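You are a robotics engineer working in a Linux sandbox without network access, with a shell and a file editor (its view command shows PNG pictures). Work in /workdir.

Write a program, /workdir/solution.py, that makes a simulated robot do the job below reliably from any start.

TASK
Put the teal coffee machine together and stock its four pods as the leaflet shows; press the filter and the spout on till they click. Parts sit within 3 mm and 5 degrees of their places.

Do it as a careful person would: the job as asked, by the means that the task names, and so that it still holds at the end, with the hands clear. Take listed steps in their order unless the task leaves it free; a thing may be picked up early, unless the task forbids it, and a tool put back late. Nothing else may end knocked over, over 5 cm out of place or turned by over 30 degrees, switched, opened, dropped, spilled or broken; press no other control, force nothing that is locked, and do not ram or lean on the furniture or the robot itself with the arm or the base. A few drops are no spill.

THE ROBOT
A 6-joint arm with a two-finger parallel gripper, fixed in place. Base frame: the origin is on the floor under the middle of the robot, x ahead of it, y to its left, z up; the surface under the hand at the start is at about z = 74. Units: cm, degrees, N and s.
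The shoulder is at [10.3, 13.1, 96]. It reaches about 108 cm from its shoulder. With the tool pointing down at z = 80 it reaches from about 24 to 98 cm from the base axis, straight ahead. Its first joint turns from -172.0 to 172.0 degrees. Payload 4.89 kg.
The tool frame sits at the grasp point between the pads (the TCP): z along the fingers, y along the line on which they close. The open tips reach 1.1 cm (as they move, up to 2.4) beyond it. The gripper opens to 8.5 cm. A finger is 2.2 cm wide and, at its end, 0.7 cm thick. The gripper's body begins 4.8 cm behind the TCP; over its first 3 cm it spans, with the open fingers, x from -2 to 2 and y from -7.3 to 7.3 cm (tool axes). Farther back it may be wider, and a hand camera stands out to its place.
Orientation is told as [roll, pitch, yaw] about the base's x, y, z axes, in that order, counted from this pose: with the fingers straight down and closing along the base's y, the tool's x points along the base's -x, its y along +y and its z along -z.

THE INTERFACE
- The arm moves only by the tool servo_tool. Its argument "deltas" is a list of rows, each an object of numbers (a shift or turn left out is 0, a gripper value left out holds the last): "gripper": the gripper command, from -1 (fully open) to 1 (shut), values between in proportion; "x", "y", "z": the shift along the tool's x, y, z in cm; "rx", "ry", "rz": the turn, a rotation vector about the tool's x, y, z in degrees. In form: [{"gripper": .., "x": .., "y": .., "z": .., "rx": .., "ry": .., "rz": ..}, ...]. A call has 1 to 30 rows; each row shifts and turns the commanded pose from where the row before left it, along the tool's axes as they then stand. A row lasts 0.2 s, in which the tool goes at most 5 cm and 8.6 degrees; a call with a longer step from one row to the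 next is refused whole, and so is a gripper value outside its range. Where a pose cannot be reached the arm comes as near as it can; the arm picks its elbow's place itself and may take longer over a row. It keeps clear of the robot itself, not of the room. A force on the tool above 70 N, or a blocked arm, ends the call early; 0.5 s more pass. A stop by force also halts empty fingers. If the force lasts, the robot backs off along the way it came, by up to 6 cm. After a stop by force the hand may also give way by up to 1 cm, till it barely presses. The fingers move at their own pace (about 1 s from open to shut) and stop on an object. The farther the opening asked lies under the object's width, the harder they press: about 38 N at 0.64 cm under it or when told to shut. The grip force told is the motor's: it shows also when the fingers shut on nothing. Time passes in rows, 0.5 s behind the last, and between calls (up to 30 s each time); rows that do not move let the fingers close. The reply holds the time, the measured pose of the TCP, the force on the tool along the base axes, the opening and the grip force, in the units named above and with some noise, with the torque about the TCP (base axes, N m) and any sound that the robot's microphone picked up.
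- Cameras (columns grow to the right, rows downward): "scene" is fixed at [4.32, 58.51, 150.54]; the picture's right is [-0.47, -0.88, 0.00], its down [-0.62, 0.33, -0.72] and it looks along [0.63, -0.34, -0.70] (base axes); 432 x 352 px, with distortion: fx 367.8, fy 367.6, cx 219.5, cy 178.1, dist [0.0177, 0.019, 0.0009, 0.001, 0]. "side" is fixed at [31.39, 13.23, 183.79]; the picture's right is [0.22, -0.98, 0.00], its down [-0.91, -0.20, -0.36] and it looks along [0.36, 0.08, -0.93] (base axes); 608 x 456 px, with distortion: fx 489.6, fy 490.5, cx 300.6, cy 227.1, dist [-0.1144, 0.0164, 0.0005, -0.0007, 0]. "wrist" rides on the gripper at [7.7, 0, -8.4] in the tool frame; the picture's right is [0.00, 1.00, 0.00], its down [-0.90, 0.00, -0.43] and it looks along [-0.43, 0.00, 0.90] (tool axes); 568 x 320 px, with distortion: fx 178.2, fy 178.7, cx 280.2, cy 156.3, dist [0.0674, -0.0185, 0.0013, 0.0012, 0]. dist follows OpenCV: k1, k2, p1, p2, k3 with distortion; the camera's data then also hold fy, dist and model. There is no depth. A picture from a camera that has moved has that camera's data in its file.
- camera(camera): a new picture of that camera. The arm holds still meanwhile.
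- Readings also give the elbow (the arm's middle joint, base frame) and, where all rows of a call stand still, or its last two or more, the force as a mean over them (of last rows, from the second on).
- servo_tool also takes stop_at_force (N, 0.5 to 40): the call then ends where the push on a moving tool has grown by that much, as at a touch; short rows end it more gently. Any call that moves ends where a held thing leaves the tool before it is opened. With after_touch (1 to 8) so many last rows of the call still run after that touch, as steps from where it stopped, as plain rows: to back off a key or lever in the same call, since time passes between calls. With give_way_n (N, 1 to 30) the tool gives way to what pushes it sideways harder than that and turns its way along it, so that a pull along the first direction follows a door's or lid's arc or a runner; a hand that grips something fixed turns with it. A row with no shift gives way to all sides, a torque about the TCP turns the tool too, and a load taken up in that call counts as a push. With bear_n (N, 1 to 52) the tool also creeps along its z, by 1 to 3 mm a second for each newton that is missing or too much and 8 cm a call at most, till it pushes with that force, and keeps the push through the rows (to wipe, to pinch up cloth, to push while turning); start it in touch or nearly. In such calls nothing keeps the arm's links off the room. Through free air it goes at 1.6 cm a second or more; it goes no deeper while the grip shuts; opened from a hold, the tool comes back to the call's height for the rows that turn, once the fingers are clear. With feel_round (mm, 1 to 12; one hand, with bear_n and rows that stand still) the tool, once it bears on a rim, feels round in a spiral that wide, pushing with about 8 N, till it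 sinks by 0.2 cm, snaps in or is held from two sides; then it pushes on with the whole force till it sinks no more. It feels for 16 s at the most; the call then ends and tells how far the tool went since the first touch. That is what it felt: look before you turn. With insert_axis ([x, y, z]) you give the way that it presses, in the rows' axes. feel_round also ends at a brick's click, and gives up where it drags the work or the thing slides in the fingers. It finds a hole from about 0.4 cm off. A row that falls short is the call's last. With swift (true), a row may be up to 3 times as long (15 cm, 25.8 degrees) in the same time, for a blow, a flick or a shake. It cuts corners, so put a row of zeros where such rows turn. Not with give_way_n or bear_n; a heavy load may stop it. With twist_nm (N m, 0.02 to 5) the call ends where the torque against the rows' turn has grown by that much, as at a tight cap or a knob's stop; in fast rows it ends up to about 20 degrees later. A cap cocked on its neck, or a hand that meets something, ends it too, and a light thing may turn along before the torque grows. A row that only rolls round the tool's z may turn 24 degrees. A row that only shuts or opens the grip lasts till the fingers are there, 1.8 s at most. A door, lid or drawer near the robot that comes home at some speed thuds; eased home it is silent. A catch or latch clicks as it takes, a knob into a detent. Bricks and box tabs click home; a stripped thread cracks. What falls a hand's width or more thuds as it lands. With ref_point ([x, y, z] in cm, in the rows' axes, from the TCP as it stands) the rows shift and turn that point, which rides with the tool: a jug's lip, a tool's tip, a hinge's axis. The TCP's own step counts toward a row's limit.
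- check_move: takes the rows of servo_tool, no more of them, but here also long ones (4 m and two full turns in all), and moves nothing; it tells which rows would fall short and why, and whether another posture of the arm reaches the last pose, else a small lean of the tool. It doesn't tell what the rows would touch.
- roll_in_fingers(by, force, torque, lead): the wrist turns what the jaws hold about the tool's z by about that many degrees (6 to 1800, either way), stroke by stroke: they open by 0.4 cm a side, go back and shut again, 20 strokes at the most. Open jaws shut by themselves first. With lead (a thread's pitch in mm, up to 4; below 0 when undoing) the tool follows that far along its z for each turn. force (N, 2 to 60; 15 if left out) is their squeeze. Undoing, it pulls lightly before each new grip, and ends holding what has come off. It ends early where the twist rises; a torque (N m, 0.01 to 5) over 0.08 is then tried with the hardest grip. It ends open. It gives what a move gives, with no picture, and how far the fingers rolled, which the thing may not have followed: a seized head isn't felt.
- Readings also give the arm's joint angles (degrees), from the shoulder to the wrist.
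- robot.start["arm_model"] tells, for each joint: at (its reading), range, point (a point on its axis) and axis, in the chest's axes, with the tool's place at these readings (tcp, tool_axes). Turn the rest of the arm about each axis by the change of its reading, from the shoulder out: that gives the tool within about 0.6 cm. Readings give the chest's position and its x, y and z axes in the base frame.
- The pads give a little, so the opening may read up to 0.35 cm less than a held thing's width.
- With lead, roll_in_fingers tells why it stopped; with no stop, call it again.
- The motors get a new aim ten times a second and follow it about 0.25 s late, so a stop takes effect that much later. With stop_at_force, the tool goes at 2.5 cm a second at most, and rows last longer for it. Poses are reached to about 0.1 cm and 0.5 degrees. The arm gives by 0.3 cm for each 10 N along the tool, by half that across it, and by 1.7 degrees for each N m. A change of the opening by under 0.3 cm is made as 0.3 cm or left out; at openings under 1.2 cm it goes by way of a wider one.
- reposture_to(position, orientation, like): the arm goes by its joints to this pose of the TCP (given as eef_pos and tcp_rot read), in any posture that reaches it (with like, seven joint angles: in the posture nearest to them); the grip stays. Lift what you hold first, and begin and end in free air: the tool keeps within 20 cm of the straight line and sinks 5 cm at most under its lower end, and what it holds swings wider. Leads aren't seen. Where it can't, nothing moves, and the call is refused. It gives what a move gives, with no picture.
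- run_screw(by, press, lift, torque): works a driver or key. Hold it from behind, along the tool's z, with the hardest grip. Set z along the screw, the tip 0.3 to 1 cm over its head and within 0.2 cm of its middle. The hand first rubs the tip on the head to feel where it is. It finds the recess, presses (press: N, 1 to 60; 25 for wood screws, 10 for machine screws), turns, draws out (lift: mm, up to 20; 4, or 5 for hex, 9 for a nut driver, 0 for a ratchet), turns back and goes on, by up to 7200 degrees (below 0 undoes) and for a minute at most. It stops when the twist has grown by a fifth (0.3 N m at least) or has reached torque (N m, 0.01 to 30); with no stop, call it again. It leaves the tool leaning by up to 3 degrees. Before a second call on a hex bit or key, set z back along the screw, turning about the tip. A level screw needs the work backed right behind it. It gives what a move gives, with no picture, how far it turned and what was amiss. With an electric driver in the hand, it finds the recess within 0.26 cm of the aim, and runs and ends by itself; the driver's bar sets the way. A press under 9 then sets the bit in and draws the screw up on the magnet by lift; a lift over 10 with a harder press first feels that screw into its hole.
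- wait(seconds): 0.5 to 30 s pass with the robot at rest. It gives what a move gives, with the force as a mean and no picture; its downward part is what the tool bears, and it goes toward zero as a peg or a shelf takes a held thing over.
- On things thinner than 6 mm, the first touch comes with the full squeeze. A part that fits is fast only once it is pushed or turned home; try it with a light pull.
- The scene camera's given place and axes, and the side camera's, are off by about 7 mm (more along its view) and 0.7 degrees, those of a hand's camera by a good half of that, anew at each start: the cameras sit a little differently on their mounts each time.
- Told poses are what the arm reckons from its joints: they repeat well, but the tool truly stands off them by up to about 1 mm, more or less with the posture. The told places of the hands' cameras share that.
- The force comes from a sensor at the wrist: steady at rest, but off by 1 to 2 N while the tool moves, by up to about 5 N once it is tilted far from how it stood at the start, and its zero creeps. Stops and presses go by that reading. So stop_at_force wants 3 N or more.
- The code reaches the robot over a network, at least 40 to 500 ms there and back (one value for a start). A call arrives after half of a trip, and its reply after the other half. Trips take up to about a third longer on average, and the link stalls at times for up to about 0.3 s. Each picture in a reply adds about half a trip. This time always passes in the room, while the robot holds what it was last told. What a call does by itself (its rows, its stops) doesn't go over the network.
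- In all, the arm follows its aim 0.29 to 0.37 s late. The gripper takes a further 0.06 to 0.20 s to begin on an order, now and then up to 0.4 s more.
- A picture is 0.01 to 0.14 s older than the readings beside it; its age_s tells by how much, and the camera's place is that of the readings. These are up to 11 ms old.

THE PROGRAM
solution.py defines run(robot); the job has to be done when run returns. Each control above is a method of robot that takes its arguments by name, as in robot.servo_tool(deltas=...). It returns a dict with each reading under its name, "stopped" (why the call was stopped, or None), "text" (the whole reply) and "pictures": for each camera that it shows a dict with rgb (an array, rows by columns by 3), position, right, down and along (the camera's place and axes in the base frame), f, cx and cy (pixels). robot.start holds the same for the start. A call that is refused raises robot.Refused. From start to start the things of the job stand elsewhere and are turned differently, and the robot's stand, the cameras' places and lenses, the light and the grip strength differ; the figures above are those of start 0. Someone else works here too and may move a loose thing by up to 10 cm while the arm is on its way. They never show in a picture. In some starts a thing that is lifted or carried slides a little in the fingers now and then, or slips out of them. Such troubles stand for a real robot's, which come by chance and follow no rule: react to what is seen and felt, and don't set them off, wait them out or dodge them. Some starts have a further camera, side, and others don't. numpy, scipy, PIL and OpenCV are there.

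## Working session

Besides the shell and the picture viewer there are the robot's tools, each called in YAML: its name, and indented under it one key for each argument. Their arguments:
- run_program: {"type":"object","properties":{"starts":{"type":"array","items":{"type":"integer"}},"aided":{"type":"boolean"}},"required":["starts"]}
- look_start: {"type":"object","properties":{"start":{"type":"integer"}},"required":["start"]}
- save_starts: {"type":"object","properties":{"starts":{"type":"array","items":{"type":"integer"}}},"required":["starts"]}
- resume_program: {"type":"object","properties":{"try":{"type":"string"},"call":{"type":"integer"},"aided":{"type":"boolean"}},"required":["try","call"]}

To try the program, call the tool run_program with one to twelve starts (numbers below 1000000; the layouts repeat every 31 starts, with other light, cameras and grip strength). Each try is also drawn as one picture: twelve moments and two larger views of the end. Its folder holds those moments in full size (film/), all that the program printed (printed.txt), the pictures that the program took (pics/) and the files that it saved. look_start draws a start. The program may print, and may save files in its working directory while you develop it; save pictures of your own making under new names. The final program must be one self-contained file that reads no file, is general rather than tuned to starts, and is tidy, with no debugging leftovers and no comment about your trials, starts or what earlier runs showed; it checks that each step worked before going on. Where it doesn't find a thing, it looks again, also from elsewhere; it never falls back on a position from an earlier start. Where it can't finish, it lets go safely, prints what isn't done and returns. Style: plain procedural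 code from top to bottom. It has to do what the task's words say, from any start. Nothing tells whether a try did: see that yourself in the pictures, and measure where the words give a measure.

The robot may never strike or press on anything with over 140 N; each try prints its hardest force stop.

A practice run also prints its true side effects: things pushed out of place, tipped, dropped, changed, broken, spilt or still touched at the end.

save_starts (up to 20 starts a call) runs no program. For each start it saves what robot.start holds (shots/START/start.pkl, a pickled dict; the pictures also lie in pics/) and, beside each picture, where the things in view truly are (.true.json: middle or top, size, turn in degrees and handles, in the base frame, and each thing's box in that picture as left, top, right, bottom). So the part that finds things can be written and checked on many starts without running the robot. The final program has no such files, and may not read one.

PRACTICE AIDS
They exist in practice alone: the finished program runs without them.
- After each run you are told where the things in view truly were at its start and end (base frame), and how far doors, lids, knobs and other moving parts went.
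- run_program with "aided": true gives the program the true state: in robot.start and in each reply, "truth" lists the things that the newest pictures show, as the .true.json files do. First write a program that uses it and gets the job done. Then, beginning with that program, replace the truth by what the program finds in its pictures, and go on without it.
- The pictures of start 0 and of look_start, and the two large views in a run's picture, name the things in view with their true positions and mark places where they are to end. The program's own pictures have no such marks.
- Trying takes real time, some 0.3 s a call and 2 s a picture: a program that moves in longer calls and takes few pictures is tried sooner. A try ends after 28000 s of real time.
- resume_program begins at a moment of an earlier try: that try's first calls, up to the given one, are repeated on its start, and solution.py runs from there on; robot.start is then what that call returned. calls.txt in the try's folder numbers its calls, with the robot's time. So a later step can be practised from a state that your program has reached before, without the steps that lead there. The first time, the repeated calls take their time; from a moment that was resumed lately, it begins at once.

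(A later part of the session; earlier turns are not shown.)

```bash
cd /workdir && python3 summ.py 025 | cut -c1-220 | head -120
```

```text
## 025_start426  real 1904 cpu 226
[71]jug: 14 stop_at=12 F [-0.6, 0.3, 1.1] at [-0.12  0.07  0.19] | stopped in row 9: FORCE
[72]jug: 5 bear_n=10 feel_ro=4 F [-0.1, -0.1, -0.5] at [ 0.04 -0.05  0.22] | the tool went since the first touch: [0.02
[157]cup grid: slid [-0.3 -0.2  1. ]    0.64 1255.59] w 5.8 err [ 0.    0.11 -0.04] yaw -0.4
[162]cup grid: 14 stop_at=12 F [0.3, 0.5, 1.4] at [ 0.08 -0.01 -0.03] | stopped in row 10: FORCE
[182]round lid: slid [-0.   0.4  0.1]   0.36 157.83] w 1.76 err [-0.02  0.02  0.02]
[186]round lid: 5 bear_n=10 feel_ro=4 F [-2.1, -1.8, 7.1] at [-0.02  0.07 -0.17] | the tool went since the first touch: [0.05,
[215]search -> box lid True [44.35 53.58 74.42] tilt 3.0 [  0.71 832.26]
[339]search -> tank lid True [93.51  2.93 76.9 ] tilt 36.0 [  0.63 906.07]
[445]search -> spout True [50.79 41.15 76.01] tilt 0.0 [  0.71 667.17]
[468]spout: 5 bear_n=10 feel_ro=4 F [-0.3, -0.9, 1.5] at [-0.11  0.01  0.04] | the tool went since the first touch: [0.0, 
## 025_start427  real 1585 cpu 96
[48]drip tray: 16 stop_at=12 F [-0.6, 0.4, 0.8] at [ 0.04 -0.01 -0.03] | stopped in row 10: FORCE
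[70]jug: 13 stop_at=12 F [-0.6, 0.5, 0.7] at [-0.01 -0.03  0.12] | stopped in row 8: FORCE
[130]whisk: slid [-0.  -0.3  2.6]   0.43 171.71] w 1.29 err [-0.03 -0.07  0.32]
[135]whisk: 14 stop_at=12 F [0.4, -0.2, -0.6] at [-0.07 -0.18  0.26] | stopped in row 7: FORCE
[136]whisk: 5 bear_n=10 feel_ro=4 F [-0.1, -2.6, 7.3] at [-0.08 -0.11  0.05] | the tool went since the first touch: [-0.02
[277]search -> tank lid True [ 68.43 -45.42  74.24] tilt 2.0 [  0.7 806.1]
[365]spout: 5 bear_n=10 feel_ro=4 F [0.2, 0.8, -0.6] at [0.07 0.09 0.12] | the tool went since the first touch: [-0.1, -0.
## 025_start428  real 1460 cpu 103
[50]drip tray: 16 stop_at=12 F [0.3, -0.4, 1.2] at [ 0.02  0.03 -0.06] | stopped in row 13: FORCE
[136]whisk: 24 stop_at=12 F [0.5, 0.1, 0.7] at [ 0.06  0.03 -0.04] | stopped in row 20: FORCE
[221]tank: slid [0.1 0.1 2.8]   0.65 515.57] w 5.79 err [ 0.05 -0.04 -0.07] yaw -0.4
[225]tank: 5 bear_n=10 feel_ro=4 F [3.7, -2.6, 5.7] at [ 0.03  0.16 -0.1 ] | the tool went since the first touch: [-0.07,
## 025_start429  real 1663 cpu 117
[57]search -> drip tray True [40.81 36.48 74.27] tilt 0.0 [   0.66 1592.12]
[95]jug: 13 stop_at=12 F [0.3, -0.1, 0.9] at [-0.03 -0.03  0.13] | stopped in row 8: FORCE
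[96]jug: 5 bear_n=10 feel_ro=4 F [0.9, -0.8, 6.6] at [-0.17  0.01  0.15] | the tool went since the first touch: [-0.06,
[125]search -> pod box True [41.68 58.44 74.23] tilt 0.0 [   0.73 1384.82]
[319]tank lid: 5 bear_n=10 feel_ro=4 F [0.9, 1.1, 6.5] at [ 0.02 -0.01 -0.17] | the tool went since the first touch: [0.0, -0
[441]green pod: 16 stop_at=12 F [-3.0, -0.4, 3.1] at [-0.13 -0.12  0.24] | stopped in row 8: FORCE
[442]green pod: 5 bear_n=10 feel_ro=4 F [-1.2, 2.5, 1.9] at [-0.1  -0.24  0.09] | the tool went since the first touch: [-0.1, 
## 025_start430  real 1734 cpu 119
[69]jug: 13 stop_at=12 F [0.2, 0.0, 0.6] at [-0.02 -0.05  0.13] | stopped in row 8: FORCE
[70]jug: 5 bear_n=10 feel_ro=4 F [-7.7, -0.2, 8.2] at [-0.07 -0.01  0.06] | the tool went since the first touch: [0.15,
[167]search -> cup grid True [50.23 -8.58 74.41] tilt 0.0 [   0.72 2732.72]
[241]tank: slid [ 0.3  0.6 -0.4]   0.65 543.05] w 5.8 err [ 0.01 -0.07 -0.01] yaw 0.1
[245]tank: 5 bear_n=10 feel_ro=4 F [1.8, 8.8, 7.0] at [-0.    0.07  0.  ] | the tool went since the first touch: [0.06, -
[271]filter: 5 bear_n=10 feel_ro=4 F [0.2, -0.6, 7.9] at [-0.05  0.07  0.09] | the tool went since the first touch: [-0.01,
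[292]tank lid: slid [ 0.   0.4 -0.5]   0.49 270.88] w 1.4 err [ 0.07 -0.12 -0.17] yaw -0.2
[296]tank lid: 5 bear_n=10 feel_ro=4 F [1.6, 1.5, 6.2] at [ 0.06  0.15 -0.16] | the tool went since the first touch: [-0.05, 
[344]hood: 19 stop_at=12 F [0.3, 1.0, 0.5] at [ 0.05  0.08 -0.04] | stopped in row 16: FORCE
[455]search -> purple pod True [ 47.77 -55.49  74.37] tilt 1.0 [  0.68 741.06]
## 025_start431  real 1563 cpu 124
[69]jug: 13 stop_at=12 F [-0.1, 0.3, 0.3] at [-0.08  0.02  0.14] | stopped in row 7: FORCE
[70]jug: 5 bear_n=10 feel_ro=4 F [0.6, -9.2, 4.6] at [ 0.   -0.02 -0.01] | the tool went since the first touch: [-0.08,
[154]search -> spout True [ 58.8  -20.68  74.96] tilt 12.0 [  0.36 753.72]
[278]tank lid: 13 stop_at=12 F [-0.3, 0.2, 0.2] at [-0.06 -0.01 -0.13] | stopped in row 10: FORCE
## 025_start432  real 1544 cpu 106
[216]tank: 16 stop_at=12 F [0.9, 0.3, 0.1] at [ 0.03 -0.01 -0.05] | stopped in row 13: FORCE
[367]red pod: 14 stop_at=12 F [-1.7, 0.3, 1.0] at [-0.01  0.02 -0.06] | stopped in row 9: FORCE
## 025_start433  real 1502 cpu 112
[315]hood: 18 stop_at=12 F [-1.0, -0.1, 0.5] at [ 0.01 -0.04 -0.07] | stopped in row 16: FORCE
## 025_start434  real 1621 cpu 115
[71]jug: 13 stop_at=12 F [-0.5, 0.5, 0.0] at [ 0.04 -0.03  0.1 ] | stopped in row 9: FORCE
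[94]pod box: 16 stop_at=12 F [-1.2, -1.0, 0.9] at [ 0.01 -0.01 -0.04] | stopped in row 12: FORCE
[122]search -> float True [31.19 49.99 74.  ] tilt 1.0 [  0.77 212.35]
[227]box lid: sits True seen [ 0.1   0.07  0.   -0.38  3.56  0.15] TRUE off seat [-0.24 -0.11 -0.08]
[249]tank: sits True seen [-0.   -0.08 -0.11 -0.28  0.32  0.41] TRUE off seat [-0.26  0.01  0.03]
[345]search -> hood True [89.32 -1.02 74.38] tilt 1.0 [  0.68 931.75]
[363]hood: 19 stop_at=12 F [-1.1, -0.2, 0.5] at [-0.01 -0.06 -0.  ] | stopped in row 14: FORCE
[441]green pod: 15 stop_at=12 F [0.4, 0.9, 0.7] at [-0.05 -0.09  0.03] | stopped in row 11: FORCE
## 025_start435  real 1636 cpu 109
[70]jug: 12 stop_at=12 F [0.7, 0.8, 0.6] at [0.03 0.09 0.04] | stopped in row 9: FORCE
[88]pod box: slid [-0.   0.4 -0.1]   0.84 485.83] w 5.59 err [ 0.02 -0.07 -0.07] yaw -0.6
[92]pod box: 5 bear_n=10 feel_ro=4 F [2.8, 0.2, 5.2] at [ 0.04  0.15 -0.11] | the tool went since the first touch: [-0.19, 
[155]cup grid: slid [-0.1  0.2  2.7]    0.55 1277.81] w 5.8 err [-0.04  0.09  0.06] yaw -0.2
[159]cup grid: slid [-0.1 -0.1  3.1]    0.67 1242.01] w 5.8 err [0.03 0.   0.08] yaw -0.3
[160]cup grid: 13 stop_at=12 F [-0.1, 0.1, 1.7] at [ 0.06  0.02 -0.14] | stopped in row 12: FORCE
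[225]tank: 17 stop_at=12 F [0.5, -0.2, -2.1] at [-0.04  0.03  0.38] | stopped in row 9: FORCE
[226]tank: 5 bear_n=10 feel_ro=4 F [4.0, 0.7, 7.7] at [-0.06 -0.13  0.06] | the tool went since the first touch: [-0.06, 
[297]brew unit: 14 stop_at=12 F [0.0, 0.9, 1.2] at [-0.02 -0.01  0.23] | stopped in row 9: FORCE
[298]brew unit: 5 bear_n=10 feel_ro=4 F [2.7, -4.0, 3.9] at [0.06 0.15 0.21] | the tool went since the first touch: [0.01, 0.0
[379]red pod: 14 stop_at=12 F [-0.1, -0.4, 1.5] at [-0.02  0.    0.21] | stopped in row 8: FORCE
[380]red pod: 5 bear_n=10 feel_ro=4 F [0.7, 1.3, 1.2] at [-0.16  0.04  0.23] | the tool went since the first touch: [-0.19, 
## 025_start436  real 1452 cpu 103
[49]drip tray: 16 stop_at=12 F [-0.4, -0.6, 0.8] at [-0.04  0.07 -0.05] | stopped in row 13: FORCE
[135]whisk: 24 stop_at=12 F [-0.3, -0.2, 0.1] at [ 0.01  0.02 -0.07] | stopped in row 20: FORCE
[154]cup grid: slid [-0.4  0.  -0.5]    0.59 1311.64] w 5.79 err [ 0.04  0.05 -0.03] yaw 0.4
[270]tank lid: 15 stop_at=12 F [0.5, 0.1, -0.9] at [-0.06  0.03  0.  ] | stopped in row 13: FORCE
[412]purple pod: 13 stop_at=12 F [-0.6, -1.1, 0.0] at [0.07 0.03 0.1 ] | stopped in row 8: FORCE
## 025_start437  real 1610 cpu 119
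[44]drip tray: slid [-0.1  0.   3.7]   0.67 569.06] w 5.8 err [-0.11 -0.03  0.06] yaw 0.2
[47]drip tray: 5 bear_n=10 feel_ro=4 F [-0.4, -0.6, -0.2] at [0.06 0.01 0.01] | the tool went since the first touch: [0.14, -
[142]search -> whisk True [43.   50.51 74.42] tilt 0.0 [  0.5  560.87]
[270]filter: 5 bear_n=10 feel_ro=4 F [-1.7, -2.5, 9.3] at [-0.17  0.15 -0.12] | the tool went since the first touch: [-0.03
[304]search -> tank lid True [97.78  3.09 74.37] tilt 1.0 [  0.74 943.2 ]
[365]hood: 19 stop_at=12 F [-0.9, 1.2, 0.7] at [ 0.06  0.08 -0.09] | stopped in row 16: FORCE
```

```bash
cd /workdir && cat build.py && wc -l src/*.py && cat src/00_head.py src/10_geom.py src/20_models.py
```

```text
import glob,sys
def source(): return ''.join(open(f).read() for f in sorted(glob.glob('/workdir/src/*.py')))
if __name__=='__main__':
    s=source()
    for extra in sys.argv[1:]: s+='\n\n'+open(extra).read()
    open('/workdir/solution.py','w').write(s);print(len(s.splitlines()),'lines')
   31 src/00_head.py
  173 src/10_geom.py
  147 src/20_models.py
  285 src/30_arm.py
  109 src/40_camera.py
  266 src/50_vision.py
  297 src/55_find.py
  208 src/60_plan.py
  436 src/70_act.py
 1952 total
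"""Assemble the teal coffee machine and stock its pods, as its leaflet shows.

Every part has a small geometric model.  The hand camera finds the parts by
matching those models' outlines and colours, a planner picks a grasp that the
arm can use both where the part lies and where it belongs (setting the part
down in between where no single grasp will do), and each part is seated by
feel and then checked in a new picture.  Units: cm, degrees, N.
"""
import re
from contextlib import suppress
from functools import lru_cache
from types import SimpleNamespace

import cv2
import numpy as np
from scipy.ndimage import gaussian_filter1d, maximum_filter1d, minimum_filter1d
from scipy.spatial import ConvexHull
from scipy.spatial.transform import Rotation


class Trouble(Exception):
    """A step did not work out as planned."""


class Bumped(Trouble):
    """The arm or its load touched something on its way."""


class OutOfReach(Trouble):
    """The camera can't be brought to see a point."""


# ---------------------------------------------------------------- geometry

X, Y, Z = np.eye(3)


def length(v):
    return np.sqrt(np.einsum('...i,...i', v, v))


def unit(v):
    v = np.asarray(v, float)
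    return v / (length(v)[..., None] + 1e-12)


def turn(axis, degrees):
    return Rotation.from_rotvec(np.radians(degrees)[..., None] * np.asarray(axis)).as_matrix()


def pose(position=(0, 0, 0), rotation=np.eye(3)):
    """4 x 4 transform(s) from position(s) and rotation matrices."""
    position, rotation = np.asarray(position, float), np.asarray(rotation, float)
    out = np.zeros(np.broadcast_shapes(position.shape[:-1], rotation.shape[:-2]) + (4, 4))
    out[..., :3, :3], out[..., :3, 3], out[..., 3, 3] = rotation, position, 1
    return out


def spins(count):
    """Equally spaced turns about z."""
    return pose(rotation=turn(Z, np.arange(count) * 360 / count))


def inverse(T):
    back = np.swapaxes(T[..., :3, :3], -1, -2)
    return pose(-(back @ T[..., :3, 3:])[..., 0], back)


def apply(T, points):
    origin = T[:3, 3] if T.ndim == 2 else T[..., None, :3, 3]
    return np.asarray(points, float) @ np.swapaxes(T[..., :3, :3], -1, -2) + origin


def shifted(T, by):
    return pose(T[..., :3, 3] + by, T[..., :3, :3])


def nudged(T, step, pivot=(0, 0, 0)):
    """T shifted by step[:3] and turned by step[3:] about its own point pivot."""
    spin = Rotation.from_rotvec(np.radians(step[3:6])).as_matrix()
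    centre = apply(T, pivot)
    return pose(centre + step[:3] + spin @ (T[:3, 3] - centre), spin @ T[:3, :3])


def step_between(A, B):
    """Shift and rotation vector that take A to B, along A's own axes."""
    D = inverse(A) @ B
    return np.r_[D[:3, 3], Rotation.from_matrix(D[:3, :3]).as_rotvec(degrees=True)]


def straight(A, B, count):
    """Poses on the straight way from A to B, both included."""
    step, share = step_between(A, B), np.linspace(0, 1, count + 1)[:, None]
    return A @ pose(share * step[:3], Rotation.from_rotvec(share * step[3:], True).as_matrix())


def angle_between(A, B):
    trace = (A[..., :3, :3] * B[..., :3, :3]).sum((-1, -2))
    return np.degrees(np.arccos(np.clip((trace - 1) / 2, -1, 1)))


def tilt_of(T):
    return np.degrees(np.arccos(np.clip(T[..., 2, 2], -1, 1)))


def swing(a, b):
    """The smallest rotation that takes direction a to direction b."""
    axis = np.cross(a, b) if abs(a @ b) < 0.999999 else np.cross(a, [0.0, 0.8, 0.6])
    return turn(unit(axis), np.degrees(np.arccos(np.clip(a @ b, -1, 1))))


def outline(hx, hy, r, z, at=(0, 0)):
    """Corners of a rounded rectangle with half sides hx, hy (a circle if both equal r)."""
    r = max(min(r, hx, hy), 0.02)
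    steps = 8 if hx == hy else 3
    points = []
    for quarter, (sx, sy) in enumerate([(1, 1), (-1, 1), (-1, -1), (1, -1)]):
        a = (quarter + np.arange(steps + (hx != hy)) / steps) * np.pi / 2
        points.append(np.c_[at[0] + sx * (hx - r) + r * np.cos(a),
                            at[1] + sy * (hy - r) + r * np.sin(a), np.full(len(a), z)])
    return np.concatenate(points)


def ring(r, z, at=(0, 0)):
    return outline(r, r, r, z, at)


def block(hx, hy, r, z0, z1, colour=None, at=(0, 0), bevel=0.0, foot=0.0, taper=0.0, wall=0.0, mouth=1):
    """An upright rounded block, bevelled at top and foot.

    With a wall it is hollow, and open at the top (mouth 1) or below (mouth -1)."""
    levels = sorted({(foot, z0), (0.0, z0 + foot), (taper, z1 - bevel), (taper + bevel, z1)})
    corners = np.concatenate([outline(hx - d, hy - d, r - d, z, at) for d, z in levels])
    hull = ConvexHull(corners)
    half = np.array([hx - taper / 2, hy - taper / 2, (z1 - z0) / 2])
    return SimpleNamespace(hull=hull, planes=np.unique(hull.equations.round(5), axis=0),
                           centre=np.array([*at, (z0 + z1) / 2]), half=half,
                           rounding=min(r, *half[:2]), wall=wall, mouth=mouth, colour=colour,
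                           radius=length(half) + taper)


def post(r, z0, z1, colour=None, **shape):
    return block(r, r, r, z0, z1, colour, **shape)


def distance_to(solid, points):
    """Signed distance of points from a block."""
    offset = np.abs(points - solid.centre) - solid.half
    x, y, end = offset[..., 0] + solid.rounding, offset[..., 1] + solid.rounding, offset[..., 2]
    side = np.hypot(x.clip(0), y.clip(0)) + np.minimum(np.maximum(x, y), 0) - solid.rounding
    distance = np.hypot(side.clip(0), end.clip(0)) + np.minimum(np.maximum(side, end), 0)
    if solid.wall:
        over_floor = solid.mouth * (points[..., 2] - solid.centre[2]) + solid.half[2]
        distance = np.maximum(distance, np.minimum(-side, over_floor) - solid.wall)
    return distance


def hidden_by(solid, eye, points):
    """Which points a block hides from the eye (both in the block's frame)."""
    rays = eye - points
    nearest = np.clip(((solid.centre - points) * rays).sum(1) / (rays * rays).sum(1), 0, 1)
    close = length(points + nearest[:, None] * rays - solid.centre) < solid.radius
    out = np.zeros(len(points), bool)
    if close.any():
        height = points[close] @ solid.planes[:, :3].T + solid.planes[:, 3] + 0.03
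        climb = rays[close] @ solid.planes[:, :3].T + 1e-12
        enter = np.where(climb < 0, -height / climb, 0).max(1)
        leave = np.where(climb > 0, -height / climb, 1)
        by_mouth = (solid.wall > 0) & (solid.mouth * solid.planes[leave.argmin(1), 2] > 0.9)
        out[close] = (enter < leave.min(1)) & ~(by_mouth & (height.max(1) < 0))
    return out


def edge_samples(blocks, lines, spacing):
    """Points along all edges, with their direction, two face normals and share of length."""
    edges = []
    for hull in [solid.hull for solid in blocks]:
        normals = hull.equations[:, :3]
        edges += [(*hull.points[np.delete(face, k)], normals[i], normals[j])
                  for i, face in enumerate(hull.simplices) for k, j in enumerate(hull.neighbors[i])
                  if i < j and normals[i] @ normals[j] < 0.9999]
    for line in lines:
        edges += [(a, b, Z, -Z) for a, b in zip(line, np.roll(line, -1, 0))]
    rows = []
    for a, b, first, second in edges:
        count = int(np.ceil(length(b - a) / spacing - 0.01))
        rows += [np.r_[a + (b - a) * (k + 0.5) / count, unit(b - a), first, second,
                       length(b - a) / count] for k in range(count)]
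    rows = np.array(rows)
    return SimpleNamespace(at=rows[:, :3], along=rows[:, 3:6], first=rows[:, 6:9],
                           second=rows[:, 9:12], length=rows[:, 12])


def skin_samples(blocks, count):
    """Points spread evenly over the blocks' faces, with their normal and colour, and those not in a mouth."""
    random = np.random.default_rng(0)
    faces = np.concatenate([b.hull.points[b.hull.simplices] for b in blocks])
    normals = np.concatenate([b.hull.equations[:, :3] for b in blocks])
    colours = np.concatenate([[b.colour or ''] * len(b.hull.simplices) for b in blocks])
    area = np.cumsum(length(np.cross(faces[:, 1] - faces[:, 0], faces[:, 2] - faces[:, 0])))
    chosen = np.searchsorted(area, (np.arange(count) + 0.5) * area[-1] / count)
    at = (random.dirichlet([1, 1, 1], count)[:, :, None] * faces[chosen]).sum(1)
    solid = np.min([distance_to(b, at) for b in blocks], 0) < 0.2
    return SimpleNamespace(at=at, normal=normals[chosen], colour=colours[chosen], solid=at[solid])

# ---------------------------------------------------------------- the things

TABLE = 74.0        # height of the table top
TRAY = 0.4          # height of a tray's floor over it
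PLATE = 2.2         # height of the machine's base plate
STAND = 1.6         # height of the block that the spout may rest on
ROUND = 24          # turns that stand for a round part's symmetry


def model(blocks, lines=(), turns=2, grips=(0,), pinches=(), spacing=0.35):
    """A thing made of blocks.  Its origin is under its middle and its long side runs along y.

    grips: the blocks to close the fingers round, best first.  pinches: further pieces to
    take it by where it has fallen over, each with the direction in which the fingers close."""
    lines = list(lines) + [outline(*(b.half[:2] - b.wall), b.rounding - b.wall,
                                   b.centre[2] + b.mouth * (b.half[2] + 0.01), b.centre)
                           for b in blocks if b.wall]
    corners = np.concatenate([b.hull.points for b in blocks])
    centre = (corners.min(0) + corners.max(0)) / 2
    holds = [(blocks[k] if isinstance(k, int) else k, across, 2 * rank)
             for rank, k in enumerate(grips) for across in (X, Y)[:1 if turns == ROUND else 2]]
    return SimpleNamespace(
        blocks=blocks, turns=turns, corners=corners, holds=holds + [(*pinch, 6) for pinch in pinches],
        centre=centre, radius=length(corners - centre).max(),
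        balance=np.average([b.centre for b in blocks], 0, [b.half.prod() for b in blocks]),
        edges=edge_samples(blocks, lines, spacing), skin=skin_samples(blocks, 400))


def vessel(body, *others, **details):
    """An open box, which can also be pinched by a wall."""
    (hx, hy, hz), z, half = body.half, body.centre[2], body.wall / 2
    walls = [(block(half, hy - 0.8, 0, z - hz, z + hz, at=(hx - half, 0)), X),
             (block(hx - 0.8, half, 0, z - hz, z + hz, at=(0, hy - half)), Y)]
    return model([body, *others], pinches=walls, **details)


def handle(z, colour):
    return block(0.69, 1.99, 0.35, z, z + 1.4, colour, bevel=0.2)


def rim(at, hx, hy, r=0.45):
    return block(hx + 0.35, hy + 0.35, r + 0.35, PLATE, PLATE + 0.5, at=at, wall=0.22)


def lid(hx, hy, colour):
    return model([block(hx, hy, 0.45, 0.6, 0.9, colour), handle(0.9, colour),
                  block(hx - 0.28, hy - 0.28, 0.25, 0, 0.6, foot=0.2)],
                 grips=[1, 0], pinches=[(block(hx - 0.5, hy - 0.5, 0.2, 0, 0.9), Z)])


def pod(colour):
    return model([post(1.45, 0.1, 2.3, colour, taper=0.25), post(1.2, 2.3, 2.8, colour, taper=1.0),
                  post(1.82, 0, 0.1, colour)], turns=ROUND, pinches=[(post(1.85, -0.45, 0.6), X)])


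POD_RINGS = {'red': (-6.9, -8.5), 'green': (-11.9, -8.5),
             'purple': (-6.9, -3.5), 'gold': (-11.9, -3.5)}
JUG, BOX, DRIP, TANK, TOWER, PEG = (0.5, -6.2), (-10.2, 6.2), (10, -6.8), (-0.5, 6), (10, 6), (10, -1.2)

MODELS = {
    'machine': model(
        [block(14.58, 11.78, 1.4, 0.42, PLATE, 'black', bevel=0.18), block(9, 7, 1, 0, 0.42),
         block(3.98, 5.19, 0.82, PLATE, 16.2, 'teal', TOWER, wall=0.3),
         block(3.68, 4.88, 0.5, 11.4, 17.0, None, TOWER, bevel=0.18, wall=1.0),
         block(2.2, 1.65, 0.3, 11.2, 13.2, 'teal', (10, -0.84)),
         block(0.68, 0.48, 0.1, 13.2, 14.7, None, PEG, bevel=0.25),
         rim(JUG, 2.9, 2.9, 2.9), rim(BOX, 2.8, 4.0), rim(DRIP, 2.9, 3.8), rim(TANK, 2.9, 4.7)],
        [ring(r, z, at) for at in POD_RINGS.values() for r, z in ((2.3, 2.68), (1.94, 2.57))],
        turns=1, spacing=0.5),
    'leaflet': model([block(21, 14.85, 0.1, -0.2, 0, 'white')],
                     [outline(4.2, 3.35, 0.4, 0, (12, -10.35)), outline(3.9, 3.15, 0, 0, (-16.1, -10.55))],
                     turns=1, spacing=1.0),
    'jug': model([post(2.9, 0, 7.42, 'steel', wall=0.25, foot=0.13)], turns=ROUND),
    'pod box': vessel(block(2.8, 4.0, 0.55, 0, 8, 'slate', wall=0.3)),
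    'drip tray': vessel(block(2.9, 3.8, 0.53, 0, 2.2, 'grey', wall=0.3, foot=0.23),
                        lines=[outline(2.62, 3.52, 0.2, 0.42)]),
    'whisk': model([post(1.86, 0, 0.8, 'steel', bevel=0.07), post(0.76, 0.8, 1.7, 'white'),
                    post(0.65, 1.7, 6.2, 'white', bevel=0.2)], turns=ROUND, grips=[2]),
    'float': model([post(0.8, 0, 2.8, 'red', bevel=0.2)], turns=ROUND),
    'round lid': model([post(2.9, 0.7, 0.86, 'black'), post(0.89, 0.86, 2.4, 'black', bevel=0.2),
                        post(2.55, 0, 0.7, foot=0.2)],
                       turns=ROUND, grips=[1], pinches=[(post(2.35, 0, 0.9), Z), (post(2.9, 0.2, 1.3), X)]),
    'box lid': lid(2.8, 4.0, 'grey'),
    'cup grid': model(
        [block(0.23, 3.8, 0.1, 0.6, 1.7, 'steel', (x, 0)) for x in (-2.65, 2.65)]
        + [block(2.5, 0.2, 0.02, 0.8, 0.9, 'steel', (0, side * y))
           for side in (-1, 1) for y in (1.2, 2.0, 2.8, 3.6)]
        + [block(0.15, 3.5, 0.1, 0, 0.6, None, (x, 0)) for x in (-2.45, 2.45)],
        grips=[block(2.88, 3.8, 0.1, 0.6, 1.7)]),
    'tank': vessel(block(2.9, 4.7, 0.55, 0, 14, 'clear', wall=0.08, foot=0.1)),
    'socket': model([post(1.8, 0.2, 1.6, 'clear', wall=0.15)]),    # it shows on the tank's floor
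    'filter': model([post(1.6, 0, 7, 'white', bevel=0.2, foot=0.3),
                     post(0.7, 7, 12.7, 'blue', bevel=0.2)],
                    [ring(1.62, z) for z in (5.2, 6.1)], turns=ROUND, grips=[1, 0]),
    'tank lid': lid(2.9, 4.7, 'black'),
    'brew unit': model([block(2.53, 3.74, 0.3, 0, 5.05, 'black', bevel=0.25),
                        block(0.7, 2.0, 0.4, 5.05, 6.6, 'orange', bevel=0.2)],
                       [ring(0.57, 5.3, (x, y)) for x in (-1.6, 1.6) for y in (-2.5, 2.5)],
                       grips=[1, 0]),
    'hood': vessel(block(4.0, 5.2, 0.8, 0, 3.7, 'teal', bevel=0.2, wall=0.22, mouth=-1),
                   handle(3.7, 'steel'), grips=[1]),
    'spout': model([block(1.8, 3.8, 0.55, 1.6, 2.8, 'teal', bevel=0.3),
                    block(1.4, 3.57, 0.2, 0, 1.6, None, (0, 0.12)),
                    post(0.47, -1.1, 0, 'black', at=(0, -2.5), foot=0.15)], turns=1, grips=[0, 1]),
    **{colour + ' pod': pod(colour) for colour in POD_RINGS},
}
DARK, LIGHT = -1, 1
MARKS = {   # what tells a part's ends apart: place, outward normal, step to either side, shade
    'float': [((0, 0, 0), -Z, 0.6 * aside, DARK) for aside in (X, Y)],
    'spout': [((1.4 * s, 1.3, z), s * X, 0.4 * Y, DARK) for s in (-1, 1) for z in (0.3, 0.7, 1.1)]
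    + [((0.47 * s, -2.5, -0.5), s * X, 0.9 * Y, DARK) for s in (-1, 1)]
    + [((0, -2.97, -0.5), -Y, 0.9 * X, DARK), ((0, -2.5, -1.1), -Z, 0.9 * X, DARK),
       ((0, 2.5, 0), -Z, 1.1 * X, DARK)],
    **{name: [(b.centre + (b.half - 0.1) * aside + b.mouth * b.half * Z, b.mouth * Z, 0.45 * aside, LIGHT)
              for b in MODELS[name].blocks[:1] for aside in (X, -X, Y, -Y)]
       for name in ('jug', 'pod box', 'drip tray', 'hood')}}
SPOUT_HOLE = np.array([0, 2.5, 0])
TOPPLY = ('float', 'spout')                          # these may lie any way up
LEAFLET_LEAN = pose((0, 7.43, 13.06), turn(X, 60))   # the sheet, from the middle of its foot
TABLE_TOP = (-31, 88), (-58, 18)                     # the table's edges, from there too
WALL_GAP = 16, 22                                    # least and greatest distance of the wall
WALL = [block(200, 20, 1, 0, 200, at=(0, 20)), block(200, 34, 1, 69, 100, at=(0, -4))]      # with its shelf


def seat(at, z, on, depth, click=False):
    """A part's place on the machine, what carries it there, and how deep it goes in."""
    return SimpleNamespace(place=pose((*at, z)), on=on, depth=depth, click=click)


STEPS = {   # in the leaflet's order
    'drip tray': seat(DRIP, PLATE, 'machine', 0.6),
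    'jug': seat(JUG, PLATE, 'machine', 0.6),
    'pod box': seat(BOX, PLATE, 'machine', 0.6),
    'float': seat(DRIP, PLATE + 0.4, 'drip tray', 1.8),
    'whisk': seat(JUG, PLATE + 0.4, 'jug', 7.1),
    'cup grid': seat(DRIP, PLATE + 1.6, 'drip tray', 1.5),
    'round lid': seat(JUG, PLATE + 6.9, 'jug', 0.6),
    'box lid': seat(BOX, PLATE + 7.4, 'pod box', 0.6),
    'tank': seat(TANK, PLATE, 'machine', 0.6),
    'filter': seat(TANK, PLATE + 0.4, 'tank', 13.6, click=True),
    'tank lid': seat(TANK, PLATE + 13.4, 'tank', 0.6),
    'brew unit': seat(TOWER, 12.5, 'machine', 4.5),
    'hood': seat(TOWER, 16.2, 'machine', 2.4),
    'spout': seat((PEG[0], PEG[1] - 2.5), 13.2, 'machine', 1.5, click=True),
    **{colour + ' pod': seat(at, PLATE, 'machine', 0.6) for colour, at in POD_RINGS.items()},
}
```

```bash
cd /workdir && cp -r src src_v8 && python3 build.py && grep -n -E "open\(|pickle|truth|import os|import sys|environ|imwrite|np\.save|np\.load" solution.py; cat src/30_arm.py src/40_camera.py
```

```text
1952 lines

# ---------------------------------------------------------------- the arm

SHOULDER = np.array([6.0, 0.0, 96.0])
UPPER, FORE, OFFSET, WRIST, HAND = 42.5, 39.2, 13.4, 10.0, 24.2
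LOWEST = np.radians([-100, -45, 4, -40, 20, -164])
HIGHEST = np.radians([150, 108, 150, 250, 160, 164])
WIDEST = 8.5
DOWNWARD = np.diag([-1.0, 1.0, -1.0])


def arm_points(joints):
    """The tool's pose, the elbow, the forearm's end and the wrist's middle for joint angles."""
    q = np.moveaxis(joints, -1, 0)[..., None]
    out = X * np.cos(q[0]) + Y * np.sin(q[0])
    left = np.cross(Z, out)
    pitch = q[1] + q[2] - q[3]
    upper, fore, back, link = [out * np.sin(a) + Z * np.cos(a)
                               for a in (q[1], q[1] + q[2], pitch, pitch + np.pi / 2)]
    elbow = SHOULDER + UPPER * upper
    end = elbow + FORE * fore
    wrist = end + OFFSET * left + WRIST * link
    z = left * np.cos(q[4]) - back * np.sin(q[4])
    x = -link * np.cos(q[5]) - np.cross(z, link) * np.sin(q[5])
    tool = pose(wrist + HAND * z, np.stack([x, np.cross(z, x), z], -1))
    return SimpleNamespace(tool=tool, elbow=elbow, end=end, wrist=wrist, left=left, link=link)


def joints_for(tools):
    """Joint angles for tool poses, and whether the arm can take them."""
    x, z = tools[..., :3, 0], tools[..., :3, 2]
    wrist = tools[..., :3, 3] - HAND * z - SHOULDER
    q0 = (np.arctan2(wrist[..., 1], wrist[..., 0])
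          - np.arcsin(np.minimum(OFFSET / length(wrist[..., :2]), 1)))
    out = X * np.cos(q0)[..., None] + Y * np.sin(q0)[..., None]
    left = np.cross(Z, out)
    link = unit(np.cross(z, left))
    end = wrist - WRIST * link
    r, h = (end * out).sum(-1), end[..., 2]
    q2 = np.arccos(np.clip((r * r + h * h - UPPER ** 2 - FORE ** 2) / (2 * UPPER * FORE), -1, 1))
    q1 = np.arctan2(r, h) - np.arctan2(FORE * np.sin(q2), UPPER + FORE * np.cos(q2))
    q3 = q1 + q2 - np.arctan2(-link[..., 2], (link * out).sum(-1))
    q4 = np.arccos(np.clip((z * left).sum(-1), -1, 1))
    q5 = np.arctan2(-(x * np.cross(z, link)).sum(-1), -(x * link).sum(-1))
    joints = np.stack([q0, q1, q2, q3, q4, q5], -1)
    meets_body = (q0 > np.radians(24)) & (q1 < np.radians(-12))
    return joints, ((joints > LOWEST) & (joints < HIGHEST)).all(-1) & ~meets_body


def tip_depth(width):
    """How far the finger tips reach beyond the TCP at an opening."""
    return np.sqrt(5.75 ** 2 - (width / 2 - 0.57) ** 2) - 3.3


def ball_row(a, b, radius, count):
    return np.c_[np.linspace(a, b, count), np.full(count, radius)]


@lru_cache(None)
def hand_balls(width):
    """Balls (x, y, z, radius) that fill the gripper and its camera at an opening."""
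    tip, half = tip_depth(width), width / 2
    bend = np.interp(width, [0, WIDEST], [0.68, -0.12])
    knee_y, knee_z = 3.06 + 3.17 * np.cos(bend), -8.35 + 3.17 * np.sin(bend)
    balls = [ball_row([0, 0, -10.2], [0, 0, -26], 3.95, 8),
             ball_row([4.5, 0, -11.5], [6.5, 0, -10.5], 1.1, 2),
             ball_row([-4.3, 0, -9.3], [-4.3, 0, -11.7], 2.2, 2), [[8.3, 0, -9.7, 2.4]]]
    for s in (-1, 1):
        pad = s * (half + 0.38)
        balls += [ball_row([x, pad, tip - 0.35], [x, pad, tip - 3.6], 0.38, 6)
                  for x in (-0.75, 0, 0.75)]
        for x in (-0.7, 0.7):
            balls += [ball_row([x, s * (half + 0.9), tip - 3.2], [x, s * (half + 2.4), tip - 5], 0.7, 3),
                      ball_row([x, s * (half + 2.5), tip - 5.9], [x, s * knee_y, knee_z], 0.75, 4)]
        balls += [ball_row([x, s * (half + 0.75), tip - 4.45], [x, s * 1.6, -7.4], 0.7, 4)
                  for x in (-1.3, 0, 1.3)]
        balls += [[[0, s * 4.4, -8.2, 1.3], [0, s * 1.3, -7.0, 2.1]]]
    return np.concatenate(balls)


def gap_to(blocks, T, centres, radii):
    """For each row of balls, its least distance from the blocks at T (exact below 6 cm)."""
    gaps = np.full(centres.shape[:2], 6.0)
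    for solid in blocks:
        near = length(centres - apply(T, solid.centre)) < solid.radius + radii + 6
        if near.any():
            local = apply(inverse(T), centres[near])
            distance = distance_to(solid, local) - np.broadcast_to(radii, near.shape)[near]
            gaps[near] = np.minimum(gaps[near], distance)
    return gaps.min(1)


def bench(w):
    """The frame of table and wall, at the leaflet's foot."""
    return w.where['leaflet'] @ inverse(LEAFLET_LEAN)


def room_for(w, centres, radii, ignore=()):
    """For each row of balls, its least distance from the known things and the wall."""
    gap = np.full(len(centres), 6.0)
    if 'leaflet' in w.where:
        gap = gap_to(WALL, bench(w) @ pose(w.wall * Y), centres, radii)
    low, high = centres.min((0, 1)) - 6 - np.max(radii), centres.max((0, 1)) + 6 + np.max(radii)
    for name, T in w.where.items():
        thing = MODELS[name]
        middle = apply(T, thing.centre)
        if name not in ignore and length(middle - middle.clip(low, high)) < thing.radius:
            gap = np.minimum(gap, gap_to(thing.blocks, T, centres, radii))
    return gap


def clearance(w, tools, width, load=None, ignore=()):
    """The room left round arm, hand and load at each tool pose; -9 where the arm can't go."""
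    joints, able = joints_for(tools)
    gaps = np.full(len(tools), -9.0)
    if not able.any():
        return gaps
    tools, arm = tools[able], arm_points(joints[able])
    balls = hand_balls(round(width, 1))
    if load is not None:
        balls = np.r_[balls, np.c_[load, np.zeros(len(load))]]
    forearm = np.linspace(arm.elbow, arm.end, 10, axis=1)[:, 3:]
    links = np.stack([arm.end + k * arm.left for k in (-2.5, 4, 7.5, 10.5)]
                     + [arm.wrist - k * arm.link for k in (3.3, 6.6, 10, 12.5)], 1)
    centres = np.concatenate([apply(tools, balls[:, :3]), forearm, links], 1)
    radii = np.r_[balls[:, 3], np.full(15, 4.6)]
    gap = (centres[..., 2] - radii).min(1) - w.floor
    own = apply(tools, [[0, 0, 0], [0, 0, -9], [8, 0, -10]])
    gap = np.minimum(gap, length(own[:, :, None] - forearm[:, None]).min((1, 2)) - 10)
    gap = np.minimum(gap, length(own[..., :2] - SHOULDER[:2]).min(1) - 24)
    free = gap > -0.5
    if free.any():
        gap[free] = np.minimum(gap[free], room_for(w, centres[free], radii, ignore))
        for height in (w.dropped / 2, w.dropped) if w.dropped else ():  # it may lie on top of anything
            above = room_for(w, centres[free] - height * Z, radii, ['leaflet'])
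            gap[free] = np.minimum(gap[free], above.clip(0))
    gaps[able] = gap
    return gaps


def load_points(w):
    """Points on the held part, in the tool's frame."""
    if w.held is None:
        return None
    thing = MODELS[w.held.name]
    return apply(w.held.pose, np.r_[thing.corners[::3], thing.skin.at[::4]])


def note_reply(w, reply):
    """Keep the newest readings, and notice if the held part is gone."""
    w.reply = reply
    rotation = Rotation.from_euler('xyz', reply['tcp_rot'], degrees=True).as_matrix() @ DOWNWARD
    w.tool = pose(reply['eef_pos'], rotation)
    w.width = float(np.clip(reply['gripper_width'], 0, WIDEST))
    w.clicked |= bool(re.search('heard:.*(snap|click)', reply['text']))
    if w.held and ('left the tool' in reply['text'] or w.width < w.held.width / 2 - 0.3):
        name, width, w.held = w.held.name, w.held.width, None
        w.hint[name], w.dropped, w.aim = w.tool[:3, 3], 1.7 * MODELS[name].radius, w.tool
        set_opening(w, width)       # it may still hang between the fingers
        raise Trouble(f'the {name} slipped out of the fingers')


def servo(w, tools, settle=2, **options):
    """Send the tool through these poses, one per row.  False if it was stopped on the way.

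    w.aim follows the commanded pose, which the arm meets only to about a millimetre."""
    tools = list(tools) + [tools[-1]] * settle
    for first in range(0, len(tools), 30):
        way = [w.aim] + tools[first:first + 30]
        rows = [dict(zip(('x', 'y', 'z', 'rx', 'ry', 'rz'), step_between(a, b).tolist()))
                for a, b in zip(way, way[1:])]
        reply = w.robot.servo_tool(deltas=rows, **options)
        w.aim = way[-1]
        if reply['stopped']:
            fine = np.concatenate([straight(a, b, 20) for a, b in zip(way, way[1:])])
            w.aim = fine[length(fine[:, :3, 3] - reply['eef_pos']).argmin()]
        note_reply(w, reply)
        if reply['stopped']:
            break
    if length(w.tool[:3, 3] - w.aim[:3, 3]) > 0.18 or angle_between(w.tool, w.aim) > 0.8:
        w.aim = w.tool
    return not reply['stopped']


def slide(w, goal, stride, **options):
    """Move in a straight line, in rows no longer than stride."""
    step = step_between(w.aim, goal)
    count = int(max(length(step[:3]) / stride, length(step[3:]) / min(4 * stride, 7))) + 1
    return servo(w, straight(w.aim, goal, count)[1:], **options)


def set_opening(w, width):
    """Move the fingers; at 0 they shut with their full force."""
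    command = float(np.clip(1 - 2 * width / WIDEST, -1, 1))
    note_reply(w, w.robot.servo_tool(deltas=[{'gripper': command}]))


def way_up(tool, direction):
    """Poses that rise from a tool pose, drawn in where the arm would be over-stretched."""
    tools = [tool]
    while tools[-1][2, 3] < TABLE + 42 and len(tools) < 90:
        inward = unit((SHOULDER - tools[-1][:3, 3]) * [1, 1, 0])
        rise = direction if len(tools) < 16 else Z
        options = shifted(tools[-1], 0.6 * unit(rise + np.arange(0, 3, 0.25)[:, None] * inward))
        able = joints_for(options)[1]
        if not able.any():
            break
        tools.append(options[able.argmax()])
    return np.array(tools)


def joint_line(a, b):
    """Tool poses from a to b with all joints turning evenly."""
    ends = joints_for(np.array([a, b]))[0]
    count = int(np.abs(ends[1] - ends[0]) @ [90, 80, 60, 30, 30, 14] / 0.8) + 2
    tools = arm_points(np.linspace(*ends, count)).tool
    tools[0], tools[-1] = a, b
    return tools


def lowered(w, tools):
    """The same way, with the load no higher over the things than it needs to be."""
    heights, drops = tools[:, 2, 3], np.arange(1.0, 24)
    below = shifted(tools[:, None], -drops[:, None] * Z).reshape(-1, 4, 4)
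    free = clearance(w, below, w.width, load_points(w)).reshape(len(tools), -1) > 2.5
    need = heights - np.cumprod(free, 1).sum(1)
    need[[0, -1]] = heights[[0, -1]]
    apart = length(tools[:, None, :2, 3] - tools[:, :2, 3]) + angle_between(tools[:, None], tools) / 30
    return shifted(tools, np.minimum((need - 1.5 * apart).max(1) - heights, 0)[:, None] * Z)


def plan_path(w, goal):
    """Up, across and down to the goal: tool poses and the room at each, or None."""
    def room(tools):
        return clearance(w, tools, w.width, load_points(w))

    ends = []
    for tool in (w.aim, goal):
        ways = []
        for direction in (Z, -tool[:3, 2]):
            tools = way_up(tool, direction)
            gaps = room(tools)
            free = np.argmin(np.r_[gaps >= min(gaps[0] - 0.15, 0.5), False])
            ways.append((tools[:max(free, 1)], gaps[:max(free, 1)]))
        ends.append(max(ways, key=lambda way: way[0][-1, 2, 3] + 2 * way[1][:12].clip(0, 2).mean())[0])
    up, down = ends
    for margin in (3.5, 1.2):
        for height in np.arange(min(up[0, 2, 3], down[0, 2, 3]), TABLE + 46, 3.0):
            i, j = [min(np.searchsorted(way[:, 2, 3], height), len(way) - 1) for way in (up, down)]
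            across = joint_line(up[i], down[j])
            gaps = room(across)
            from_end = 0.8 * np.minimum(np.arange(len(gaps)), np.arange(len(gaps))[::-1])
            least = max(min(gaps[0], gaps[-1]) - 0.2, 0.5)
            if (gaps >= np.minimum(margin, least + 0.1 * from_end)).all():
                tools = np.concatenate([up[:i], across, down[:j][::-1]])
                tools = lowered(w, tools) if w.held else tools
                return tools, room(tools)
    return None


def travel(w, goal, feeling=0):
    """Go to a tool pose round the things, slowly where they are near.  False if there is no way.

    For about the last feeling cm, a touch stops the arm."""
    path = plan_path(w, goal)
    if path is None:
        return False
    tools, gaps = path
    stride = np.clip(0.6 * minimum_filter1d(gaps, 7), 0.6, 3.0 if w.held else 4.0)
    steps = np.maximum(length(np.diff(tools[:, :3, 3], axis=0)),
                       angle_between(tools[1:], tools[:-1]) * stride.max() / 7.5) + 1e-6
    along = np.r_[0, np.cumsum(steps)]
    stride = np.minimum(stride, 0.7 + 0.6 * np.minimum(along, along[-1] - along))
    clock = np.r_[0, np.cumsum(steps / stride[1:])]
    marks = np.interp(np.linspace(0, clock[-1], int(clock[-1]) + 2)[1:], clock, np.arange(len(tools)))
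    rows = []
    for mark in marks[:-1]:
        k = int(mark)
        rows.append(straight(tools[k], tools[k + 1], 50)[round(50 * (mark - k))])
    rows = np.array(rows + [goal])
    swift = np.argmax(np.r_[length(rows[:, :3, 3] - goal[:3, 3]) < feeling, True])
    for part, options in ((rows[:swift], {}), (rows[swift:], {'stop_at_force': 9})):
        if len(part) and not servo(w, part, **options) and length(w.tool[:3, 3] - goal[:3, 3]) > 0.5:
            raise Bumped(f"the arm was stopped on its way ({w.reply['stopped']})")
    return True

# ---------------------------------------------------------------- the hand camera


def project(w, view, points):
    """Pixels of points in a view, and whether the view shows them clear of the hand."""
    local = apply(inverse(view.tool @ w.mount), points)
    depth = np.maximum(local[..., 2], 0.4 * length(local))
    x, y = local[..., 0] / depth, local[..., 1] / depth
    k1, k2, p1, p2, k3 = view.distortion
    rr = x * x + y * y
    stretch = 1 + rr * (k1 + rr * (k2 + rr * k3))
    u = (x * stretch + 2 * p1 * x * y + p2 * (rr + 2 * x * x)) * view.lens[0, 0] + view.lens[0, 2]
    v = (y * stretch + 2 * p2 * x * y + p1 * (rr + 2 * y * y)) * view.lens[1, 1] + view.lens[1, 2]
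    rows, columns = view.free.shape
    shown = view.free[v.round().clip(0, rows - 1).astype(int), u.round().clip(0, columns - 1).astype(int)]
    return np.stack([u, v], -1).astype(np.float32), shown & (depth == local[..., 2])


def eye_of(w, view):
    return (view.tool @ w.mount)[:3, 3]


def sample(image, pixels):
    return cv2.remap(image, pixels, None, cv2.INTER_LINEAR, borderMode=cv2.BORDER_REPLICATE)


def view_from(w, picture):
    """A picture of the hand camera, with the tool's pose and the pixels the hand leaves free."""
    rows, columns = picture['rgb'].shape[:2]
    lens = np.array([[picture['f'], 0, picture['cx']],
                     [0, picture.get('fy', picture['f']), picture['cy']], [0, 0, 1]])
    distortion = np.array(picture.get('dist', np.zeros(5)), float)
    grid = np.mgrid[0.5:rows:2, 0.5:columns:2][::-1].reshape(2, -1).T
    rays = unit(np.c_[cv2.undistortPoints(grid[:, None], lens, distortion)[:, 0], np.ones(len(grid))])
    balls = hand_balls(round(w.width, 1))
    centres = apply(inverse(w.mount), balls[:, :3])
    seen = centres[:, 2] > balls[:, 3] * 0.5
    limits = np.sqrt((length(centres) ** 2 - (balls[:, 3] + w.mount_doubt) ** 2).clip(0))
    covered = (rays @ centres[seen].T > limits[seen]).any(1).reshape((rows + 1) // 2, -1)
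    free = cv2.resize((~covered).astype(np.uint8), (columns, rows), interpolation=cv2.INTER_NEAREST)
    free = cv2.erode(free, np.ones((5, 5)), borderValue=0).astype(bool)
    image = cv2.GaussianBlur(picture['rgb'].astype(np.float32), (0, 0), 0.5)
    return SimpleNamespace(tool=w.tool, lens=lens, distortion=distortion, free=free, image=image,
                           load={w.held.name: w.tool @ w.held.pose} if w.held else {})


def look(w):
    """A new view from where the hand is."""
    return view_from(w, w.robot.camera(camera='wrist')['pictures']['wrist'])


def hidden(eye, points, where):
    """Which points the things at these poses hide from the eye."""
    out = np.zeros(len(points), bool)
    if not len(points):
        return out
    middle = points.mean(0)
    spread = length(points - middle).max()
    for name, T in where.items():
        thing = MODELS[name]
        centre = apply(T, thing.centre)
        share = np.clip((centre - middle) @ (eye - middle) / length(eye - middle) ** 2, 0, 1)
        if length(middle + share * (eye - middle) - centre) < thing.radius + spread:
            back = inverse(T)
            for solid in thing.blocks:
                if solid.colour != 'clear':
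                    out[~out] = hidden_by(solid, apply(back, eye), apply(back, points[~out]))
    return out


def look_at(w, point, distance, elevation, unlike=(), side=None, wrist=None, ignore=()):
    """Move the camera to where it sees a point from about that far and that high, and look.

    It keeps away from the directions of the views in unlike, near the direction side and
    near the wrist angle wrist."""
    azimuth, rise, scale, roll = [a.ravel() for a in np.meshgrid(
        np.arange(0, 360, 30), np.clip(elevation + np.array([0, -12, 12, -25, 25, -40]), 12, 89),
        [1, 1.25, 1.6], np.arange(0, 360, 30))]
    facing = turn(Z, azimuth) @ turn(Y, 90.0 + rise) @ turn(Z, roll)
    towards = facing[:, :, 2]
    eyes = point - towards * (distance * scale)[:, None]
    tools = pose(eyes, facing @ turn(X, -8.0)) @ inverse(w.mount)
    joints, able = joints_for(tools)
    cost = (np.abs(rise - elevation) / 12 + 4 * (scale - 1) + 1.5 * (1 + tools[:, 2, 2])
            + np.abs(joints - joints_for(w.aim)[0]) @ [0.5, 0.5, 0.3, 0.3, 0.3, 0.3])
    for view in unlike:
        cost += 5 * np.exp(8 * (towards @ unit(point - eye_of(w, view)) - 1))
    if side is not None:
        cost += 8 * (1 + towards @ side)
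    if wrist is not None:
        cost += 2 * np.abs(joints[:, 5] - np.radians(wrist))
    order = np.argsort(cost)
    order = order[able[order]][:600]
    others = {name: T for name, T in w.where.items() if name not in ignore}
    order = order[clearance(w, tools[order], w.width, load_points(w)) > 2.0]
    for k in sorted(order[:150], key=lambda k: hidden(eyes[k], point[None], others)[0])[:4]:
        if travel(w, tools[k]):
            return look(w)
    raise OutOfReach('no place to look from can be reached')


def look_round(w, point, distance, elevations):
    """Views of a point from different sides, as many of them as can be had."""
    views = []
    for elevation in elevations:
        with suppress(OutOfReach):
            views.append(look_at(w, point, distance, elevation, views, ignore=w.where))
    return views
```

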